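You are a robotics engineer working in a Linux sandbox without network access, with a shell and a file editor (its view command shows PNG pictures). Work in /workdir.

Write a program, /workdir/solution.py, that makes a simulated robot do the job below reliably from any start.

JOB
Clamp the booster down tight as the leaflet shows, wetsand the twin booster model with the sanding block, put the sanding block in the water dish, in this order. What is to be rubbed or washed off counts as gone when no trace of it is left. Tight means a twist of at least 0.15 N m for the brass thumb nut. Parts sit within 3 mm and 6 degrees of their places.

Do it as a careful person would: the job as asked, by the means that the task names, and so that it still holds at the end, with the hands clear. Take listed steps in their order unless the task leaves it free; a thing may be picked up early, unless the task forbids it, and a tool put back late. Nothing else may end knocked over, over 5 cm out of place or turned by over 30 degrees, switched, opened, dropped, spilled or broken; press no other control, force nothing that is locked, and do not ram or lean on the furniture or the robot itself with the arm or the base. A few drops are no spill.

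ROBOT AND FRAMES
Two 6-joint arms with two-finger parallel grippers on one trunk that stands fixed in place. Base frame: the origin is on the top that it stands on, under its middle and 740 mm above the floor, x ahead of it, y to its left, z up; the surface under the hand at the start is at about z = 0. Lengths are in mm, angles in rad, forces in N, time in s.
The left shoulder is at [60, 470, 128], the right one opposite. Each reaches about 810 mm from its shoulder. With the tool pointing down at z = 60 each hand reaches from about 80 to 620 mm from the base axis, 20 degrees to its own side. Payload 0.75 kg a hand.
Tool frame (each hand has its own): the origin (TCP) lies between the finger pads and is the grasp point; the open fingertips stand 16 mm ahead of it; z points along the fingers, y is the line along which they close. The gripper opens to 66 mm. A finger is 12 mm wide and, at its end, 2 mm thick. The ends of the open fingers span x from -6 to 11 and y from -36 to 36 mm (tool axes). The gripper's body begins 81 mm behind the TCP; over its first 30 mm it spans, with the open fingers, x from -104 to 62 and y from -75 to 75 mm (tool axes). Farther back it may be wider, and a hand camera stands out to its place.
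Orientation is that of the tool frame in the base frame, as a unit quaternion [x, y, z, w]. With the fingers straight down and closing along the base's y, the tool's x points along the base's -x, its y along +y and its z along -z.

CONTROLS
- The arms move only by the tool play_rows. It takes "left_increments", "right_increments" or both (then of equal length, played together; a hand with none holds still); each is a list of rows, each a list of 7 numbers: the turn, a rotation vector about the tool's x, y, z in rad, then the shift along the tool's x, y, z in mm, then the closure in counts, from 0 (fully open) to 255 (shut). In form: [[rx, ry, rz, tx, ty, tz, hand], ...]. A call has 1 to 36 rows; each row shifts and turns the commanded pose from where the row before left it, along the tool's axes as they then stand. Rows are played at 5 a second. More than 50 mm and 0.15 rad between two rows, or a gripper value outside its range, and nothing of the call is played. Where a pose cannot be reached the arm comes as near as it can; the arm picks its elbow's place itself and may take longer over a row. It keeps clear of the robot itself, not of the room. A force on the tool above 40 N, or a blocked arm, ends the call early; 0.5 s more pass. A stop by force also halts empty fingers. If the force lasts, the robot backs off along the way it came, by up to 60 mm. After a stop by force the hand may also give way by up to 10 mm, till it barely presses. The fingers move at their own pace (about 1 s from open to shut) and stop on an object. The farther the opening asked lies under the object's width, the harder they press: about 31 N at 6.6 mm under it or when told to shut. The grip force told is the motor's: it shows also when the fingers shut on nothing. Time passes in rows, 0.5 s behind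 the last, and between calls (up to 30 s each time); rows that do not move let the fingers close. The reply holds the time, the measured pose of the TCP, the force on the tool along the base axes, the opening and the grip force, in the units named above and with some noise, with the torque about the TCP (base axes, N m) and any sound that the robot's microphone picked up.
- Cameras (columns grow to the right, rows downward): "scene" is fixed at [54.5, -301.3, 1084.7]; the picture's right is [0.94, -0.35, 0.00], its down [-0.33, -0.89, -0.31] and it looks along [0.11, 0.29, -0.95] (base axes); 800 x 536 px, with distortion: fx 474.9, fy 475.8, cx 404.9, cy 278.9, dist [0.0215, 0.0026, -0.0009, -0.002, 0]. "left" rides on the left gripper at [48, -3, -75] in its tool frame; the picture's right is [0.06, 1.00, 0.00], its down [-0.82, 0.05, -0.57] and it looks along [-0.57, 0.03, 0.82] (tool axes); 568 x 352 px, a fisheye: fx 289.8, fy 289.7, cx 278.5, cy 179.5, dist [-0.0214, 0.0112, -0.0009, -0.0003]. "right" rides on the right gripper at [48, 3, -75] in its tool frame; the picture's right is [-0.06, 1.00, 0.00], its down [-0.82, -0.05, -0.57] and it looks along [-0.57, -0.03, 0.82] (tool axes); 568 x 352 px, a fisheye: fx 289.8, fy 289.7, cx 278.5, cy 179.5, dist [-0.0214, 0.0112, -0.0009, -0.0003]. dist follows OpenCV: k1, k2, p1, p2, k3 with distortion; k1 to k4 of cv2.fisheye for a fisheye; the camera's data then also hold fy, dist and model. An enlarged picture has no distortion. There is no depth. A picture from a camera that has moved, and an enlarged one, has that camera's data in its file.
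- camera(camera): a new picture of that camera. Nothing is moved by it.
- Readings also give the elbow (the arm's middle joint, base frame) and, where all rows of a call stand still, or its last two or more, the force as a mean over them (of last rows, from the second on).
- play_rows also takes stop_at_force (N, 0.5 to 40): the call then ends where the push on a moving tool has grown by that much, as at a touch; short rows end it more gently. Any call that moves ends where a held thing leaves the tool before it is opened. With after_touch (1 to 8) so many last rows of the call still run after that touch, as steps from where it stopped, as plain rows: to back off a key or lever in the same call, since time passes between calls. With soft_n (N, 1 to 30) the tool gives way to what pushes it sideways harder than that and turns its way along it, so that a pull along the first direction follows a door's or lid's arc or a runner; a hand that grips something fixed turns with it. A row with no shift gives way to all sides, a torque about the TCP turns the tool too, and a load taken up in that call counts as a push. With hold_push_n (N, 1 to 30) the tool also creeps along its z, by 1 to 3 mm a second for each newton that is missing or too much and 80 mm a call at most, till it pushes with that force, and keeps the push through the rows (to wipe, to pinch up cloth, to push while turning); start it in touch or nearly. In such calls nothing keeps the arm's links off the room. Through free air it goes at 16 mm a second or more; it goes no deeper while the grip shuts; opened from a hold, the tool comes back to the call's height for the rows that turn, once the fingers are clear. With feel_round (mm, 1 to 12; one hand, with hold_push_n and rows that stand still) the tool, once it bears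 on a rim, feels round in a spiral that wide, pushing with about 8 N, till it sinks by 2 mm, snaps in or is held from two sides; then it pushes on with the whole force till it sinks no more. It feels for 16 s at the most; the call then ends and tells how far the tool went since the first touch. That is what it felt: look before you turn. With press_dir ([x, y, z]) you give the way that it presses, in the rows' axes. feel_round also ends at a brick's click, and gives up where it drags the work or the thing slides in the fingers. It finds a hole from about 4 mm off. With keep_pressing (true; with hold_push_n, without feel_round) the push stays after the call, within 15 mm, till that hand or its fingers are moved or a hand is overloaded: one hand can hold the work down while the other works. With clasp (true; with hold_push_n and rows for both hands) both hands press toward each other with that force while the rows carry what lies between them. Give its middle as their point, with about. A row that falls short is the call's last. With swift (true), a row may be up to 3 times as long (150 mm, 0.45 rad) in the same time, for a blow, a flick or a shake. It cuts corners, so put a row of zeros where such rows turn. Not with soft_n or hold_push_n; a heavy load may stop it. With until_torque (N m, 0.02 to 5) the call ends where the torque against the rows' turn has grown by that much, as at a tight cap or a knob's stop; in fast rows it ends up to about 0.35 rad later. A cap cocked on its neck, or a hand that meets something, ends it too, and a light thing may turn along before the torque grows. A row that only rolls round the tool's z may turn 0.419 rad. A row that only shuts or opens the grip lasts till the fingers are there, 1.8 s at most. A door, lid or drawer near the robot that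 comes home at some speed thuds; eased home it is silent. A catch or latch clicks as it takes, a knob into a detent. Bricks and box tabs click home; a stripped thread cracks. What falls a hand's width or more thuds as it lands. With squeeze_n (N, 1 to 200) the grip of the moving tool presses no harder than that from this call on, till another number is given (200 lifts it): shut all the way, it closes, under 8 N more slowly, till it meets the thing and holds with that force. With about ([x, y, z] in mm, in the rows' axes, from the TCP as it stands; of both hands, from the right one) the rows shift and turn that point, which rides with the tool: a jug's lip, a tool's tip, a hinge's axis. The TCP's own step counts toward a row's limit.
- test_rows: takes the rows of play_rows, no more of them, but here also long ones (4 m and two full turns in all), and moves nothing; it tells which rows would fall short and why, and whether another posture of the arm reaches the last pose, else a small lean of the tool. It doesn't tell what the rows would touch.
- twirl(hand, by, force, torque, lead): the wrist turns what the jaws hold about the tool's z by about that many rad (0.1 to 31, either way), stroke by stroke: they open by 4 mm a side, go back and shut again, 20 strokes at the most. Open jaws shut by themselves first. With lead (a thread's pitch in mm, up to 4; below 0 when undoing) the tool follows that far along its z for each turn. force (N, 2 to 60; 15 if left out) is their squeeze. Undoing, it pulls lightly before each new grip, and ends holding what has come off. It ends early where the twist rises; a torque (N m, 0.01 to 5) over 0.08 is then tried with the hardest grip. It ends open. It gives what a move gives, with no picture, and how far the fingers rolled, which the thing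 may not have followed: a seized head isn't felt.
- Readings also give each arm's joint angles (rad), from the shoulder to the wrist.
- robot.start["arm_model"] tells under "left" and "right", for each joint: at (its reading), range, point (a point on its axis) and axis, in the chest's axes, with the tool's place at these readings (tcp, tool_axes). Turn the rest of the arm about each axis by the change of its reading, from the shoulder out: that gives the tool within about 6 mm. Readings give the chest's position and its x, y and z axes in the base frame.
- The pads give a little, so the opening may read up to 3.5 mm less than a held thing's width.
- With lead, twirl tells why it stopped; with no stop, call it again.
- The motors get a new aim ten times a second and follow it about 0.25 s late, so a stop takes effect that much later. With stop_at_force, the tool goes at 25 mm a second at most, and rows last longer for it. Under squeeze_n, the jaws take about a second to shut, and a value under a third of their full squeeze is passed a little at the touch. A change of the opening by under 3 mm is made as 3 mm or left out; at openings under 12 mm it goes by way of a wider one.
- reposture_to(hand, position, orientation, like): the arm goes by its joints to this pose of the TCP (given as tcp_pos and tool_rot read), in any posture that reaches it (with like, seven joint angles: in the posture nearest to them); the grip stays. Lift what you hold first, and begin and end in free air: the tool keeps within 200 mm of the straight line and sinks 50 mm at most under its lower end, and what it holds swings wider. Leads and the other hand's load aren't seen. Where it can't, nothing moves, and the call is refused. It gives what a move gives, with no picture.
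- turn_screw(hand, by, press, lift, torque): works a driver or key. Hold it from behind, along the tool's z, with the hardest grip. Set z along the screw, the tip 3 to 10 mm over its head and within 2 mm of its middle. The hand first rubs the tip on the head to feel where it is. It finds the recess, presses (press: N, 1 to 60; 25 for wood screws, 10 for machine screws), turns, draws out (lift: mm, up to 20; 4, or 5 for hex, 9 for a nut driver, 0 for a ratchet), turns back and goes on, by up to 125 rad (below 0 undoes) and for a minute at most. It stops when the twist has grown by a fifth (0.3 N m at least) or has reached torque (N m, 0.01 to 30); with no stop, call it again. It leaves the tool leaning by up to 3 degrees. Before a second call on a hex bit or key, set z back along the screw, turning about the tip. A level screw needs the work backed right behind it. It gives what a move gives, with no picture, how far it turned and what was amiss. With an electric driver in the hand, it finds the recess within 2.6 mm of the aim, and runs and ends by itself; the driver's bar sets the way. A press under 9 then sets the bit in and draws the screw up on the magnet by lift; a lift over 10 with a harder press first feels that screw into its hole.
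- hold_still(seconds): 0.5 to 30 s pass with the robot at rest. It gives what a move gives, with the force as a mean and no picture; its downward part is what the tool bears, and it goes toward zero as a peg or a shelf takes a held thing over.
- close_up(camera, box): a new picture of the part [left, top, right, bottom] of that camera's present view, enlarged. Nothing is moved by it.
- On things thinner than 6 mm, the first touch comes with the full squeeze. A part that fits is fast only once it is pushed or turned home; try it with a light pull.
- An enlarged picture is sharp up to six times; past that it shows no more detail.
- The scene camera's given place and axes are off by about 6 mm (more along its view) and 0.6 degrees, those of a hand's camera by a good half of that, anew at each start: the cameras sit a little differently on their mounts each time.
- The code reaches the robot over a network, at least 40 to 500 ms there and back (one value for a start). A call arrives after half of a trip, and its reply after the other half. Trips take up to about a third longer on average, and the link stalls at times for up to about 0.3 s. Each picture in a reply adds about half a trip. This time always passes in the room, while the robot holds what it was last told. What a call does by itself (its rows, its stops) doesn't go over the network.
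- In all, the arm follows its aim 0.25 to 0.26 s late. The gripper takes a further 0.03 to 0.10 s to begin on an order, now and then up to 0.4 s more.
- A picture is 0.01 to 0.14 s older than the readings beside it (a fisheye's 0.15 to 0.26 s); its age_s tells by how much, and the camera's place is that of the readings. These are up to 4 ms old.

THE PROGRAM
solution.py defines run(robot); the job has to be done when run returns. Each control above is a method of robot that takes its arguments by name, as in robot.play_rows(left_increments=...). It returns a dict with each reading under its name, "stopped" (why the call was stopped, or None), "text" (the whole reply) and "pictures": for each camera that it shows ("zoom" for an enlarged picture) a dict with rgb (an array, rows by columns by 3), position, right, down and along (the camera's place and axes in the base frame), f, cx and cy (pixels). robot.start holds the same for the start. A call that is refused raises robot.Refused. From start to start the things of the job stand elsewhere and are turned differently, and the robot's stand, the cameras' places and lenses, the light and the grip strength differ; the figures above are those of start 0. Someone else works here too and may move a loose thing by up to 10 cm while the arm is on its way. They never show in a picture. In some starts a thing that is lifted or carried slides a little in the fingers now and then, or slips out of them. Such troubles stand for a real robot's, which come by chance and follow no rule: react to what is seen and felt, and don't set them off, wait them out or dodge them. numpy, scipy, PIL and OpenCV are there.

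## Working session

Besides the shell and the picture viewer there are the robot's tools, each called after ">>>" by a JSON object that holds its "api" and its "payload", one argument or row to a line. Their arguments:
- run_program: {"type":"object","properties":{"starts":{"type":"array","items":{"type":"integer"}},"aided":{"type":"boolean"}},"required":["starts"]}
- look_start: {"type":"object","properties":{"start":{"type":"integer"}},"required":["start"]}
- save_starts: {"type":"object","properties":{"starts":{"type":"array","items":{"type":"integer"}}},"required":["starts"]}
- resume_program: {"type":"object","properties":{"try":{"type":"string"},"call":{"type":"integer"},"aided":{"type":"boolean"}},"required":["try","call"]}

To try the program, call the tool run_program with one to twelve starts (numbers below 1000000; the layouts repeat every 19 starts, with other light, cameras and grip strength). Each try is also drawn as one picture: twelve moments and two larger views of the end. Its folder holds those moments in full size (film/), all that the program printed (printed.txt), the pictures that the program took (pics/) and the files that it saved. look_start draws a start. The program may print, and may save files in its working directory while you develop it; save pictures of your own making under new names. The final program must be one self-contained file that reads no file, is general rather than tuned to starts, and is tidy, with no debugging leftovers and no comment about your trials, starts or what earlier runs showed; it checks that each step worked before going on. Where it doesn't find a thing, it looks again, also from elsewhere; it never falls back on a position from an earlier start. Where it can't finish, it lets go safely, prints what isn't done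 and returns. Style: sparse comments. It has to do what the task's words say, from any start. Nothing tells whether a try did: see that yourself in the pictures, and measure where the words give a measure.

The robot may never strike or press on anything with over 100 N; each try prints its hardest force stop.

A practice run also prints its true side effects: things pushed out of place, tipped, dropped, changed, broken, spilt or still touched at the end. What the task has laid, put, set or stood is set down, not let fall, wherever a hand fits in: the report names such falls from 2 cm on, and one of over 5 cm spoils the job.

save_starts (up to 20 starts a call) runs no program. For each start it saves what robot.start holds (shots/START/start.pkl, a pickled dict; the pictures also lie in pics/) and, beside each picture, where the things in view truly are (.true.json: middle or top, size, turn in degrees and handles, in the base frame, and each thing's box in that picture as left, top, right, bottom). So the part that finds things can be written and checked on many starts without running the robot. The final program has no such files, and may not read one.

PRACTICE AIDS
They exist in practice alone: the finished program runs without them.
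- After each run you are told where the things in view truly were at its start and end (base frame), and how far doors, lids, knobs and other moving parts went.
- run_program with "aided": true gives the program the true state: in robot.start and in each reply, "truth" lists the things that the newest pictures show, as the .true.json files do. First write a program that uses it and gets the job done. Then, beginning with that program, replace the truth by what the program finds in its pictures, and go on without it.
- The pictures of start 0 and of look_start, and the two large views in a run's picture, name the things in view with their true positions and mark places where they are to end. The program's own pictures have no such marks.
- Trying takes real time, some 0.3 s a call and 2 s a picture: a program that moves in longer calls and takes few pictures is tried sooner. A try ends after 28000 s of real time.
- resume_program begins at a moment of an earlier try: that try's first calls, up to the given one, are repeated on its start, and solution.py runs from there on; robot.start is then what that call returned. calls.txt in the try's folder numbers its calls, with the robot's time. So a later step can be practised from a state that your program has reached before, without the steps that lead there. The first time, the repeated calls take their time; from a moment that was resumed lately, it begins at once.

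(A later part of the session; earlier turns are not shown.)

```bash
cd /workdir && ls && wc -l src/* && cat build.py
```

```text
build.py
calib.py
dev.py
exp.py
exp2.py
exp3.py
exp4.py
exp5.py
exp6.py
lg.sh
mont.py
pics
runs
sf.py
shots
show.py
snap.py
solution.py
src
start0
t1.py
t10.py
t11.py
t12.py
t13.py
t14.py
t15.py
t16.py
t17.py
t2.py
t3.py
t4.py
t5.py
t6.py
t7.py
t8.py
t9.py
v
  190 src/a_geom.py
   98 src/b_shapes.py
   41 src/base0.py
  160 src/c_vision.py
  106 src/d_search.py
   77 src/e_kin.py
  185 src/f_hand.py
  235 src/g_world.py
  237 src/h_cell.py
  146 src/i_handling.py
  108 src/j_job.py
   32 src/x0.py
   54 src/y_dbg.py
 1669 total
import sys,glob,base64,re
args=sys.argv[1:]
final='final' in args
main=next((a for a in args if a.endswith('.py')),'src/z_main.py')
ck=next((a for a in args if a.endswith('.pkl')),None)
parts=[open(f).read() for f in sorted(glob.glob('src/[a-y]_*.py'))]+[open(main).read()]
if final:
    src=''.join(p for p in parts if not p.startswith('#dbgfile'))
    src=''.join(l for l in src.splitlines(True) if '#dbg' not in l)
else:
    src=''.join(parts)
    if ck: src=src.replace('RESUME = None','RESUME = %r'%base64.b64encode(open(ck,'rb').read()).decode())
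compile(src,'solution.py','exec');open('solution.py','w').write(src);print(len(src.splitlines()),'lines')
```

```bash
cd /workdir && cat src/a_geom.py src/b_shapes.py
```

```text
"""Assembles the sanding cradle, wet-sands the twin booster and leaves the block in the water dish."""
import contextlib
import functools
import itertools

import cv2
import numpy as np
from scipy import ndimage
from scipy.optimize import least_squares
from scipy.spatial import ConvexHull
from scipy.spatial.transform import Rotation

DEG = np.pi / 180
EX, EY, EZ = np.eye(3)


# ---------------------------------------------------------------- poses (4 x 4, mm)

def rot(vec):
    return Rotation.from_rotvec(np.array(vec, float)).as_matrix()


def rotvec(R):
    return Rotation.from_matrix(R[:3, :3]).as_rotvec()


def pose(p=(0, 0, 0), R=None):
    T = np.eye(4)
    T[:3, 3] = p
    if R is not None:
        T[:3, :3] = R
    return T


def shift(x=0.0, y=0.0, z=0.0):
    return pose((x, y, z))


def turn(axis, angle):
    return pose(R=rot(np.asarray(axis) * angle))


def inv(T):
    return pose(-T[:3, :3].T @ T[:3, 3], T[:3, :3].T)


def apply(T, P):
    return np.asarray(P, float) @ T[:3, :3].T + T[:3, 3]


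def norm(v):
    return np.linalg.norm(v, axis=-1)


def unit(v):
    return v / np.maximum(norm(v), 1e-9)[..., None]


def moved(T, d):
    return pose(T[:3, 3] + d, T[:3, :3])


def nudged(T, x):
    """T shifted by x[:3] and turned about its own origin by x[3:], both in the outer axes."""
    return pose(T[:3, 3] + x[:3], rot(x[3:]) @ T[:3, :3])


def offset(T, origin):
    return np.r_[T[:3, 3] - origin[:3, 3], rotvec(T[:3, :3] @ origin[:3, :3].T)]


def between(A, B, count):
    """Evenly spaced poses from A (left out) to B."""
    return [nudged(A, offset(B, A) * k / count) for k in range(1, count + 1)]


def heading(T):
    return np.arctan2(T[1, 0], T[0, 0])


def slope(v):
    return np.arccos(np.clip(v[2], -1, 1))


def wrap(a, period=2 * np.pi):
    return (a + period / 2) % period - period / 2


# ---------------------------------------------------------------- shapes

class Shape:
    """Edges with their two face normals, for matching, and convex solids, for hiding and clearance."""

    def __init__(self):
        self.rows, self.solids, self.corners = [], [], []

    def edge(self, a, b, n1, n2, weight=1.0):
        """A weight of 0 marks a crease of a round face, seen only as an outline."""
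        self.rows.append(np.r_[a, b, unit(np.array(n1, float)), unit(np.array(n2, float)), weight])

    def solid(self, points):
        self.solids.append(np.unique(ConvexHull(points).equations.round(4), axis=0))
        self.corners.append(np.array(points, float))
        return self

    def prism(self, outline, x0, x1, pieces=None, weight=1.0):
        """An anticlockwise outline in (y, z), drawn out along x."""
        pts = [np.array([0.0, y, z]) for y, z in outline]
        normals = [np.cross(b - a, EX) for a, b in zip(pts, pts[1:] + pts[:1])]
        for i, (a, b) in enumerate(zip(pts, pts[1:] + pts[:1])):
            self.edge(a + x0 * EX, b + x0 * EX, normals[i], -EX, weight)
            self.edge(a + x1 * EX, b + x1 * EX, normals[i], EX, weight)
            sharp = unit(normals[i - 1]) @ unit(normals[i]) < 0.3
            self.edge(a + x0 * EX, a + x1 * EX, normals[i - 1], normals[i], weight * sharp)
        for piece in pieces or [outline]:
            self.solid([(x, y, z) for x in (x0, x1) for y, z in piece])
        return self

    def box(self, x0, x1, y0, y1, z0, z1, weight=1.0):
        return self.prism([(y0, z0), (y1, z0), (y1, z1), (y0, z1)], x0, x1, weight=weight)

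    def rounded(self, points):
        """A smooth convex body, seen only by its outline."""
        hull = ConvexHull(points)
        for i, (corners, others) in enumerate(zip(hull.simplices, hull.neighbors)):
            for k, j in enumerate(others):
                if i < j and hull.equations[i, :3] @ hull.equations[j, :3] < 0.9999:
                    self.edge(*hull.points[np.delete(corners, k)], hull.equations[i, :3], hull.equations[j, :3], 0)
        return self.solid(points)

    def lathe(self, profile, at=np.eye(4), sides=32, solid=True):
        """Rows of (radius, height, edge weight), from bottom to top, turned about the z of `at`."""
        ang = np.arange(sides + 1) * 2 * np.pi / sides
        out = np.c_[np.cos(ang), np.sin(ang), 0 * ang] @ at[:3, :3].T
        mid, up = unit(out[:-1] + out[1:]), at[:3, 2]
        rings = [at[:3, 3] + out * r * (1 + 3.3 / sides ** 2) + up * h for r, h, _ in profile]
        faces = [np.tile(-up, (sides, 1))]
        faces += [mid * (b[1] - a[1]) - up * (b[0] - a[0]) for a, b in zip(profile, profile[1:])]
        faces += [np.tile(up, (sides, 1))]
        for k, i in itertools.product(range(len(profile)), range(sides)):
            self.edge(rings[k][i], rings[k][i + 1], faces[k][i], faces[k + 1][i], profile[k][2])
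            if k and profile[k][1] != profile[k - 1][1]:
                self.edge(rings[k - 1][i], rings[k][i], faces[k][i - 1], faces[k][i], 0)
        if solid:
            self.solid(np.vstack([ring[:-1:sides // 8] for ring in rings]))
        return self

    def rim(self, radius, z, facing, weight=2.0):
        """The mouth of a hole on the z axis."""
        ang = np.arange(25) * np.pi / 12
        ring = np.c_[np.cos(ang), np.sin(ang), 0 * ang] * radius * 1.006 + z * EZ
        for a, b in zip(ring, ring[1:]):
            self.edge(a, b, facing * EZ, facing * EZ, weight)
        return self

    def done(self, gains=(0.6, 1.0, 1.0)):
        """gains: how much brightness and the two colour ratios count at its edges."""
        self.gains = np.array(gains, np.float32)
        table = np.array(self.rows).reshape(-1, 13)
        self.a, self.b, self.n1, self.n2 = (table[:, i:i + 3] for i in (0, 3, 6, 9))
        self.weight = table[:, 12]
        self.points = np.vstack(self.corners)
        self.lo, self.hi = self.points.min(0), self.points.max(0)
        self.centre = (self.lo + self.hi) / 2
        return self

    def hides(self, P, eye, grow=-0.25):
        """Which of the points P this shape hides from the eye (all in its own frame)."""
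        hidden = np.zeros(len(P), bool)
        for planes in self.solids:
            f0 = P @ planes[:, :3].T + planes[:, 3] - grow
            f1 = planes[:, :3] @ eye + planes[:, 3] - grow
            t = f0 / np.where(np.abs(f0 - f1) < 1e-9, 1e-9, f0 - f1)
            enter = np.where(f0 > 0, np.where(f1 > 0, 2.0, t), 0.0).max(1)
            leave = np.where((f0 <= 0) & (f1 > 0), t, 1.0).min(1)
            hidden |= enter < leave
        return hidden

    def distance(self, P):
        """A lower bound of the distance of each point from the shape, negative inside."""
        return np.min([(P @ planes[:, :3].T + planes[:, 3]).max(1) for planes in self.solids], axis=0)

    def seen_edges(self, eye):
        view = eye - self.a
        front1, front2 = (self.n1 * view).sum(1) > 0, (self.n2 * view).sum(1) > 0
        outline = front1 != front2
        keep = outline | (front1 & (self.weight > 0))
        weight = np.where(outline, np.maximum(self.weight, 1.0), self.weight * 0.7)
        return self.a[keep], self.b[keep], weight[keep]


# ---------------------------------------------------------------- the things (origin: middle of the underside)

BOARD_TOP = 8.0
PLATE_TOP = 14.0
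STUD_X = 95.0
STUD_TIP = 86.0
PIN_TIP = 34.0
TUBE_Y, TUBE_R = 22.5, 15.0
SADDLE_SEAT, BOOSTER_SEAT, BAR_SEAT, NUT_SEAT = PLATE_TOP, 26.9, 48.5, 70.4
GREY = (1.0, 0.5, 0.5)


def plate_shape():
    s, top = Shape().box(-130, 130, -54.9, 54.9, 0, PLATE_TOP), PLATE_TOP
    signs = list(itertools.product((-1, 1), repeat=2))
    for x in (-STUD_X, 0, STUD_X):
        tip = STUD_TIP if x else PIN_TIP
        s.lathe([(2.95, top, 1), (2.95, tip - 1, 0), (2.2, tip, 0)], shift(x), 16)
        for a, b in signs:
            s.lathe([(2.9, top, 1), (2.9, top + 4.6, 0), (1.5, top + 6, 0)], shift(x + a * 10.6, b * 33.8), 16)
    for a, b in signs:
        s.lathe([(3.9, top, 1), (3.9, top + 32.5, 0), (2, top + 34.4, 0)], shift(a * 118, b * 22.45), 16)
    return s.done(GREY)


def saddle_shape():
    half = [(42, 0), (42, 20.9), (37, 20.9), (27.8, 11.9), (17.1, 11.9), (7.9, 20.9)]
    outline = half + [(-y, z) for y, z in half[::-1]]
    horn = [(42, 11.9), (42, 20.9), (37, 20.9), (27.8, 11.9)]
    pieces = [[(-42, 0), (42, 0), (42, 11.9), (-42, 11.9)], horn, [(-y, z) for y, z in horn], outline[4:8]]
    return Shape().prism(outline, -7, 7, pieces).rim(3.5, 20.9, 1).rim(3.5, 0, -1).done()


def bar_shape():
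    half = [(37.1, 12), (37.1, 0), (42, 0), (42, 22)]
    foot = [(37.1, 0), (42, 0), (42, 12), (37.1, 12)]
    pieces = [[(-42, 12), (42, 12), (42, 22), (-42, 22)], foot, [(-y, z) for y, z in foot]]
    s = Shape().prism(half + [(-y, z) for y, z in half[::-1]], -7, 7, pieces)
    s.box(-6.3, 6.3, 13.5, 31.5, 8.4, 12, 0).box(-6.3, 6.3, -31.5, -13.5, 8.4, 12, 0)
    return s.rim(3.85, 22, 1).rim(3.85, 12, -1).done((1.0, 1.7, 1.4))


def nut_shape():
    s = Shape().lathe([(6.5, 0, 1), (6.5, 6, 0)]).lathe([(12.9, 6, 0), (13.25, 6.3, 0), (13.25, 15.2, 0), (12.9, 16, 1)])
    return s.rim(3.8, 16, 1).rim(3.3, 0, -1, 1).done()


def booster_shape():
    s = Shape()
    for y in (-TUBE_Y, TUBE_Y):
        s.lathe([(13, -111, 1), (15.1, -107.5, 0), (15.1, 97, 0), (13.2, 111.4, 1)],
                shift(0, y, TUBE_R) @ turn(EY, np.pi / 2))
    for x in (-66, 82):
        for dx in (-6.2, 6.2):
            s.edge((x + dx, -8, 20), (x + dx, 8, 20), EZ, np.sign(dx) * EX, 2)
        s.solid(list(itertools.product((x - 6, x + 6), (-8, 8), (10, 20))))
        s.solid(list(itertools.product((x - 6, x + 6), (-2, 2), (20, 33))))
    return s.done(GREY)


def block_shape():
    half, ways = np.array([22, 13.6]), [(1, 0), (0.707, 0.707), (0, 1)]
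    s = Shape().rounded([(*((half - 1.5 + np.multiply(way, radius)) * signs), z) for way in ways
                         for signs in itertools.product((-1, 1), repeat=2) for radius, z in ((1.5, 0), (1.5, 22.5), (0.6, 23.9))])
    ring = np.c_[half * [(1, 1), (-1, 1), (-1, -1), (1, -1)], [4.3] * 4]
    for a, b in zip(ring, np.roll(ring, -1, 0)):
        s.edge(a + 1.5 * unit(b - a), b - 1.5 * unit(b - a), np.cross(b - a, EZ), np.cross(b - a, EZ))
    return s.done()


@functools.lru_cache
def finger_shape(gap, length=97.0):
    s = Shape()
    for k in (-1, 1):
        tip = np.array([[5, 0, 16], [-5, 0, 16], [-5, 1.7, 16], [5, 1.7, 16]])
        back = tip + np.array([[6.3, 0, -30], [-9.8, 2.7, -30], [-9.8, 13.1, -30], [6.3, 13.1, -30]]) * length / 30
        tip, back = (tip + gap / 2 * EY) * [1, k, 1], (back + gap / 2 * EY) * [1, k, 1]
        normals = [np.cross(tip[(i + 1) % 4] - tip[i], back[i] - tip[i]) for i in range(4)]
        normals = [n * np.sign(n @ (tip[i] - np.vstack([tip, back]).mean(0))) for i, n in enumerate(normals)]
        for i in range(4):
            s.edge(tip[i], tip[(i + 1) % 4], normals[i], EZ, 0)
            s.edge(tip[i], back[i], normals[i - 1], normals[i], 0)
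        s.solid(np.vstack([tip, back]))
    return s.done(GREY)


SHAPES = {
    "plate": plate_shape(),
    "saddle": saddle_shape(),
    "bar": bar_shape(),
    "nut": nut_shape(),
    "booster": booster_shape(),
    "block": block_shape(),
    "dish": Shape().lathe([(49, 0, 1), (53.5, 32, 1)], sides=48).rim(50.3, 32, 1, 1).done((1, 1, 1)),
    "board": Shape().box(-400, 400, -160, 160, 0, BOARD_TOP).done(),
}
```

```bash
cd /workdir && cat src/c_vision.py src/d_search.py src/e_kin.py
```

```text
# ---------------------------------------------------------------- pictures

class View:
    """One picture with its camera. T is the camera's pose in the base frame."""

    def __init__(self, pic):
        u, _, vt = np.linalg.svd(np.column_stack([pic["right"], pic["down"], pic["along"]]))
        self.T = pose(pic["position"], u @ vt)
        self.rgb = np.asarray(pic["rgb"])
        self.size = np.array(self.rgb.shape[1::-1])
        self.f = np.array([pic["f"], pic.get("fy", pic["f"])], float)
        self.c = np.array([pic["cx"], pic["cy"]], float)
        self.model, self.dist = pic.get("model"), pic.get("dist")
        self.blockers = []
        self._smooth, self._maps = None, {}

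    def pixels(self, P):
        """Pixels of points given in the base frame."""
        C = (np.asarray(P, float) - self.T[:3, 3]) @ self.T[:3, :3]
        xy = C[..., :2] / np.maximum(C[..., 2:], 1e-3)
        if self.model == "fisheye":
            r = np.maximum(norm(xy), 1e-9)[..., None]
            a = np.arctan(r)
            xy = xy * a * np.polyval([*self.dist[::-1], 1], a * a) / r
        elif self.model:
            k1, k2, p1, p2, k3 = self.dist
            x, y = xy[..., 0], xy[..., 1]
            r2 = x * x + y * y
            k = np.polyval([k3, k2, k1, 1], r2)
            xy = np.stack([x * k + 2 * p1 * x * y + p2 * (r2 + 2 * x * x),
                           y * k + 2 * p2 * x * y + p1 * (r2 + 2 * y * y)], -1)
        return xy * self.f + self.c

    def under(self, uv, z):
        """The points at height z that the pixels show, in a picture without distortion."""
        rays = np.concatenate([(uv - self.c) / self.f, np.ones_like(uv[..., :1])], -1) @ self.T[:3, :3].T
        return self.T[:3, 3] + rays * (z - self.T[2, 3]) / rays[..., 2:]

    def inside(self, uv, margin=2):
        return ((uv >= margin) & (uv <= self.size - 1 - margin)).all(-1)

    def scale(self, p):
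        """Pixels per mm near the point p."""
        return self.f[0] / max((p - self.T[:3, 3]) @ self.T[:3, 2], 20.0)

    def hidden(self, P):
        out = np.zeros(len(P), bool)
        for shape, T, grow in self.blockers:
            out |= shape.hides(apply(inv(T), P), apply(inv(T), self.T[:3, 3]), grow)
        return out

    @property
    def smooth(self):
        if self._smooth is None:
            self._smooth = cv2.GaussianBlur(self.rgb.astype(np.float32), (0, 0), 0.7)
        return self._smooth

    def maps(self, gains, zoom):
        key = (*gains, zoom)
        if key not in self._maps:
            self._maps[key] = edge_maps(self, gains, zoom)
        return self._maps[key]


def tones(rgb):
    """Log brightness and two log colour ratios: a shadow changes little but the first."""
    return np.log(rgb + 28) @ np.array([[1 / 3, 1.6, 0], [1 / 3, -1.6, 1.2], [1 / 3, 0, -1.2]], np.float32)


def sample(image, uv):
    uv = uv.astype(np.float32)
    return cv2.remap(image, uv[..., 0], uv[..., 1], cv2.INTER_LINEAR, borderMode=cv2.BORDER_REPLICATE)


def edge_points(view, shape, T, count=420, cut=True):
    """Evenly spread visible edge points (shape frame), their tangents and weights."""
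    eye = apply(inv(T), view.T[:3, 3])
    a, b, weight = shape.seen_edges(eye)
    span = norm(np.cross(b - a, unit((a + b) / 2 - eye))) / norm((a + b) / 2 - eye) * weight
    total = np.r_[0, np.cumsum(span)]
    at = (np.arange(count) + 0.5) / count * total[-1]
    i = np.clip(np.searchsorted(total, at) - 1, 0, len(a) - 1)
    P = a[i] + (b - a)[i] * ((at - total[i]) / np.maximum(span[i], 1e-12))[:, None]
    world, keep = apply(T, P), ~shape.hides(P, eye)
    if cut:
        keep &= view.inside(view.pixels(world), 3) & ((world - view.T[:3, 3]) @ view.T[:3, 2] > 15) & ~view.hidden(world)
    return P[keep], unit(b - a)[i][keep], np.minimum(weight[i][keep], 1.0)


def edge_frames(view, T, P, tangent):
    uv = view.pixels(apply(T, P))
    along = unit(view.pixels(apply(T, P + 0.1 * tangent)) - uv)
    return uv, along, along[:, ::-1] * [1, -1]


def edge_peaks(view, uv, along, across, reach, gains, keep=4):
    """The clearest picture edges across each model edge: signed distances (px) and clarity (0 to 1)."""
    s = np.arange(-reach - 2, reach + 3, dtype=float)
    grid = uv[:, None] + s[None, :, None] * across[:, None]
    lines = [sample(view.smooth, grid + k * along[:, None]) for k in (-1.5, 0, 1.5)]
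    mean = sum(lines) / 3
    step, tone = norm(mean[:, 2:] - mean[:, :-2]), tones(mean)
    before, here, after = step[:, :-2], step[:, 1:-1], step[:, 2:]
    contrast = norm((tone[:, 3:-1] - tone[:, 1:-3]) * gains)
    sideways = norm((tones(lines[2]) - tones(lines[0]))[:, 2:-2] * gains)
    strength = np.maximum(contrast - 0.7 * sideways - 0.012, 0) * ((here >= before) & (here > after))
    fine = 0.5 * (before - after) / np.minimum(before - 2 * here + after, -1e-9)
    place = s[2:-2] + np.clip(fine, -0.5, 0.5)
    best = np.argsort(-strength, axis=1)[:, :keep]
    strength = np.take_along_axis(strength, best, 1)
    return np.take_along_axis(place, best, 1), strength ** 2 / (strength ** 2 + 0.07 ** 2)


def pixel_rates(view, T, P, across):
    """How far each edge point moves across its edge (px) per unit of a nudge of T."""
    world = apply(T, P)
    uv = view.pixels(world)
    rates = np.stack([((view.pixels(world + 0.05 * e) - uv) * across).sum(1) / 0.05 for e in np.eye(3)], 1)
    return np.c_[rates, np.cross(world - T[:3, 3], rates)]


class Fit:
    """A pose, the share of its edges found (in all, and in the worst direction) and in sight, and its information."""

    def __init__(self, T, score=0.0, worst=0.0, sight=0.0, info=None):
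        self.T, self.score, self.worst, self.sight, self.info = T, score, worst, sight, info


def fit_edges(view, shape, T, prior, reaches=(16, 8, 4, 3), anchor=None, count=420):
    """Refines the pose T on the picture's edges. prior: 6 x 6 information of the offset from the anchor."""
    anchor = T if anchor is None else anchor
    count = int(count / np.clip(len(edge_points(view, shape, T, 100)[0]) / 80, 0.25, 1))
    for reach in reaches:
        P, tangent, weight = edge_points(view, shape, T, count)
        if len(P) < 12:
            return Fit(T)
        uv, along, across = edge_frames(view, T, P, tangent)
        place, clarity = edge_peaks(view, uv, along, across, reach, shape.gains, 4 if reach < 10 else 6)
        J, x, start = pixel_rates(view, T, P, across), np.zeros(6), offset(T, anchor)
        for sigma in np.geomspace(reach * 0.55, max(reach * 0.16, 0.6), 7):
            miss = place - (J @ x)[:, None]
            like = clarity * np.exp(-0.5 * (miss / sigma) ** 2)
            share = like / (like.sum(1, keepdims=True) + 0.15) * weight[:, None] * 0.2 / sigma ** 2
            H = (J * share.sum(1)[:, None]).T @ J + prior
            x = x + np.linalg.solve(H, J.T @ (share * miss).sum(1) - prior @ (start + x))
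        T = nudged(T, x)
    miss = place - (J @ x)[:, None]
    hit = (clarity * np.exp(-0.5 * (miss / 1.0) ** 2)).max(1)
    ways = np.arange(12) * np.pi / 12
    facing = (across @ [np.cos(ways), np.sin(ways)]) ** 4 * weight[:, None] + 1e-6
    return Fit(T, hit @ weight / weight.sum(), (hit @ facing / facing.sum(0)).min(), len(P) / count, H)


def belief(mm, degrees, axes=np.eye(3)):
    """Information matrix from standard deviations along the given axes."""
    sigma = np.r_[np.broadcast_to(mm, 3), np.broadcast_to(degrees, 3) * DEG]
    both = np.kron(np.eye(2), axes)
    return both @ np.diag(sigma ** -2.0) @ both.T



def edge_maps(view, gains, zoom):
    """How clear an edge of each of eight directions lies at or next to each pixel of the resized picture."""
    small = cv2.resize(view.rgb, None, fx=zoom, fy=zoom, interpolation=cv2.INTER_AREA if zoom < 1 else cv2.INTER_LINEAR)
    tone = tones(cv2.GaussianBlur(small.astype(np.float32), (0, 0), 0.7)) * gains
    gx, gy = (cv2.Sobel(tone, cv2.CV_32F, *d, ksize=3, scale=0.25) for d in ((1, 0), (0, 1)))
    xx, xy, yy = (gx * gx).sum(2), (gx * gy).sum(2), (gy * gy).sum(2)
    angles = np.arange(8, dtype=np.float32) * np.pi / 8
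    steps = [np.sqrt(np.abs(c * c * xx + 2 * c * s * xy + s * s * yy)) for c, s in zip(np.cos(angles), np.sin(angles))]
    maps = []
    for k in range(8):
        strength = np.maximum(steps[k] - steps[k - 4] - 0.012, 0) ** 2
        maps.append(cv2.GaussianBlur(strength / (strength + 0.07 ** 2), (0, 0), 0.6))
    return np.pad(maps, ((0, 0), (1, 1), (1, 1)))


def edge_ways(across):
    return np.round(np.arctan2(across[:, 1], across[:, 0]) * 8 / np.pi).astype(int) % 8


def sweep(view, shape, starts, mm, keep=4):
    """The best matches among level shifts of the poses in starts, by up to mm."""
    step = max(1.3, mm / 24)
    zoom = min(1.5 / (step * view.scale(starts[0][:3, 3])), 1.0)
    maps = view.maps(shape.gains, zoom)
    line = np.arange(-(mm // step), mm // step + 1) * step
    shifts = np.stack(np.meshgrid(line, line, 0.0), -1).reshape(-1, 3)
    found = []
    for T in starts:
        P, tangent, weight = edge_points(view, shape, T, 150)
        if len(P) < 12:
            continue
        way = edge_ways(edge_frames(view, T, P, tangent)[2])
        uv = np.round((view.pixels(apply(T, P) + shifts[:, None]) + 0.5) * zoom + 0.5).astype(int)
        uv = np.clip(uv, 0, np.array(maps.shape[:0:-1]) - 1)
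        score = (maps[way, uv[..., 1], uv[..., 0]] @ weight / weight.sum()).reshape(len(line), -1)
        peaks = np.flatnonzero(score == ndimage.maximum_filter(score, 5))
        found += [(score.flat[i], moved(T, shifts[i])) for i in peaks[np.argsort(-score.flat[peaks])[:keep]]]
    return [T for _, T in sorted(found, key=lambda item: -item[0])[:keep]]


def turned(T, degrees, step=3.0):
    """T turned about the vertical in steps, by up to so many degrees either way."""
    count = int(np.ceil(degrees / step))
    return [nudged(T, np.r_[0, 0, 0, 0, 0, k * step * DEG]) for k in sorted(range(-count, count + 1), key=abs)]


def best_fit(view, shape, starts, prior, anchor=None, shakes=4):
    """The best edge fit from the starts, and from poses scattered round the leader."""
    px = view.scale(starts[0][:3, 3])
    reaches = [int(np.clip(mm * px, least, 22)) for mm, least in ((4, 6), (2, 4), (1, 3), (0.6, 3))]
    fits = [(fit_edges(view, shape, T, prior, reaches, anchor), T) for T in starts]
    best, start = max(fits, key=lambda item: item[0].score)
    noise = np.random.default_rng(0)
    spread = np.minimum(np.sqrt(np.diag(np.linalg.inv(prior))), [1.5, 1.5, 2.5, 0.06, 0.06, 0.03])
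    for _ in range(shakes):
        fit = fit_edges(view, shape, nudged(best.T, noise.normal(0, spread)), prior, reaches[1:],
                        start if anchor is None else anchor)
        best = max(best, fit, key=lambda item: item.score)
    return best


def overhead(views, low, high, px=1.5):
    """Pictures taken from one place, joined as if the camera had looked straight down on that part of the top."""
    eye = views[0].T[:3, 3]
    xs, ys = np.arange(low[0], high[0], 1 / px), np.arange(high[1], low[1], -1 / px)
    ground = np.stack([*np.meshgrid(xs, ys), np.zeros((len(ys), len(xs)))], -1)
    rgb, depth = np.zeros(ground.shape, np.uint8), np.zeros(ground.shape[:2])
    for view in views:
        uv = cv2.resize(view.pixels(ground[::4, ::4] + np.array([1.5, -1.5, 0]) / px), None, fx=4, fy=4)[:len(ys), :len(xs)]
        margin = np.minimum(uv, view.size - 1 - uv).min(-1)
        rgb[margin > depth] = sample(view.rgb, uv)[margin > depth]
        depth = np.maximum(depth, margin)
    rgb[depth == 0] = rgb[depth > 0].mean(0)
    return View(dict(rgb=rgb, position=eye, right=EX, down=-EY, along=-EZ, f=px * eye[2],
                     cx=(eye[0] - low[0]) * px, cy=(high[1] - eye[1]) * px))


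def scan(view, shape, starts, step, bonus, keep):
    """The best matches anywhere in an overhead view, among level shifts of the poses in starts."""
    zoom = view.T[2, 3] / (view.f[0] * step)
    maps, border = view.maps(shape.gains, zoom)[:, 1:-1, 1:-1], int(norm(shape.hi - shape.lo) / step) + 20
    rows, columns = maps.shape[1:]
    maps = np.pad(maps, ((0, 0), (border, border), (border, border)))
    cell = int(view.T[2, 3] * (0.1 + 0.03 * step) / step)
    score, choice = np.zeros((rows, columns), np.float32), np.zeros((rows, columns), int)

    def place(row, column):
        return view.under((np.array([column, row]) + 0.5) / zoom - 0.5, 0.0)

    for r, c in itertools.product(range(0, rows, cell), range(0, columns, cell)):
        best, chosen = score[r:r + cell, c:c + cell], choice[r:r + cell, c:c + cell]
        h, w = best.shape
        windows = np.lib.stride_tricks.sliding_window_view(maps, (h, w), (1, 2))
        for i, start in enumerate(starts):
            T = moved(start, place(r + h // 2, c + w // 2))
            P, tangent, weight = edge_points(view, shape, T, 100, cut=False)
            uv, _, across = edge_frames(view, T, P, tangent)
            u, v = np.round((uv + 0.5) * zoom - 0.5).astype(int).T + border - [[w // 2], [h // 2]]
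            ways = (tangent[:, :2].T ** 2 * weight).astype(np.float32)
            here = np.sqrt(np.tensordot(ways / ways.sum(1, keepdims=True), windows[edge_ways(across), v, u], 1).prod(0))
            chosen[here > best], best[here > best] = i, here[here > best]
    score += cv2.resize(bonus, (columns, rows))
    peaks = np.argwhere(score == ndimage.maximum_filter(score, int(min(shape.hi - shape.lo) / step) * 2 + 1))
    return [moved(starts[choice[r, c]], place(r, c)) for r, c in sorted(peaks, key=lambda p: -score[p[0], p[1]])[:keep]]

# ---------------------------------------------------------------- arm geometry

JOINTS = [0, 1, 3, 4, 5, 6]
DOWN = np.diag([-1.0, 1.0, -1.0])


def screw(axis, point, angle):
    K = np.array([[0, -axis[2], axis[1]], [axis[2], 0, -axis[0]], [-axis[1], axis[0], 0]])
    R = np.eye(3) + np.sin(angle) * K + (1 - np.cos(angle)) * K @ K
    return pose(point - R @ point, R)


def angle_about(axis, a, b):
    a, b = a - axis * (axis @ a), b - axis * (axis @ b)
    return np.arctan2(axis @ np.cross(a, b), a @ b)


class Chain:
    """Six joints: a turntable, two parallel hinges and a ball wrist."""

    def __init__(self, model, chest):
        self.range = np.array(model["range"], float)[JOINTS]
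        self.axes = unit(np.array(model["axis"], float)[JOINTS]) @ chest[:3, :3].T
        self.points = apply(chest, np.array(model["point"], float)[JOINTS])
        u, _, vt = np.linalg.svd(np.array(model["tool_axes"], float).T)
        self.tool = chest @ pose(model["tcp"], u @ vt)
        links = self.links(-np.array(model["at"], float)[JOINTS])
        self.axes = np.array([T[:3, :3] @ a for T, a in zip(links, self.axes)])
        self.points = np.array([apply(T, p) for T, p in zip(links, self.points)])
        self.tool = links[-1] @ self.tool
        self.shoulder, self.wrist = self.points[1], apply(inv(self.tool), self.points[4])
        self.upper, self.fore = self.points[2] - self.points[1], self.points[4] - self.points[2]
        self.span = norm(self.upper) + norm(self.fore)

    def links(self, q):
        return list(itertools.accumulate(map(screw, self.axes, self.points, q), np.matmul))

    def forward(self, q):
        return self.links(q)[-1] @ self.tool

    def jacobian(self, q):
        links = self.links(q)
        tip = (links[-1] @ self.tool)[:3, 3]
        axes = np.array([T[:3, :3] @ a for T, a in zip(links, self.axes)])
        points = np.array([apply(T, p) for T, p in zip(links, self.points)])
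        return np.vstack([np.cross(axes, tip - points).T, axes.T])

    def slack(self, T):
        """How much farther the wrist could be stretched out, in mm."""
        return self.span - norm(apply(T, self.wrist) - self.shoulder)

    def refine(self, q, T):
        """The joint angles next to q that give the pose T."""
        weights = np.array([1, 1, 1, 200, 200, 200])
        for _ in range(2):
            J = self.jacobian(q) * weights[:, None]
            q = q + np.linalg.solve(J.T @ J + 10 * np.eye(6), J.T @ (offset(T, self.forward(q)) * weights))
        return q

    def inverse(self, T):
        """Joint angles with the elbow up and the wrist bent down, for a pose within reach."""
        a, w = self.axes, apply(T, self.wrist) - self.shoulder
        q = np.zeros(6)
        q[0] = angle_about(a[0], EX, w)
        w = screw(a[0], np.zeros(3), -q[0])[:3, :3] @ w
        bend = (w @ w - self.upper @ self.upper - self.fore @ self.fore) / (2 * norm(self.upper) * norm(self.fore))
        q[2] = np.arccos(np.clip(bend, -1, 1)) * np.sign(a[2][1]) - angle_about(a[2], self.upper, self.fore)
        q[1] = angle_about(a[1], self.upper + screw(a[2], np.zeros(3), q[2])[:3, :3] @ self.fore, w)
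        R = self.links(q[:3])[-1][:3, :3].T @ T[:3, :3] @ self.tool[:3, :3].T
        spin = R @ a[5]
        q[4] = np.arccos(np.clip(spin @ a[5], -1, 1))
        q[3] = angle_about(a[3], screw(a[4], np.zeros(3), q[4])[:3, :3] @ a[5], spin)
        rest = (screw(a[3], np.zeros(3), q[3]) @ screw(a[4], np.zeros(3), q[4]))[:3, :3].T @ R
        q[5] = angle_about(a[5], a[4], rest @ a[4])
        return q
```

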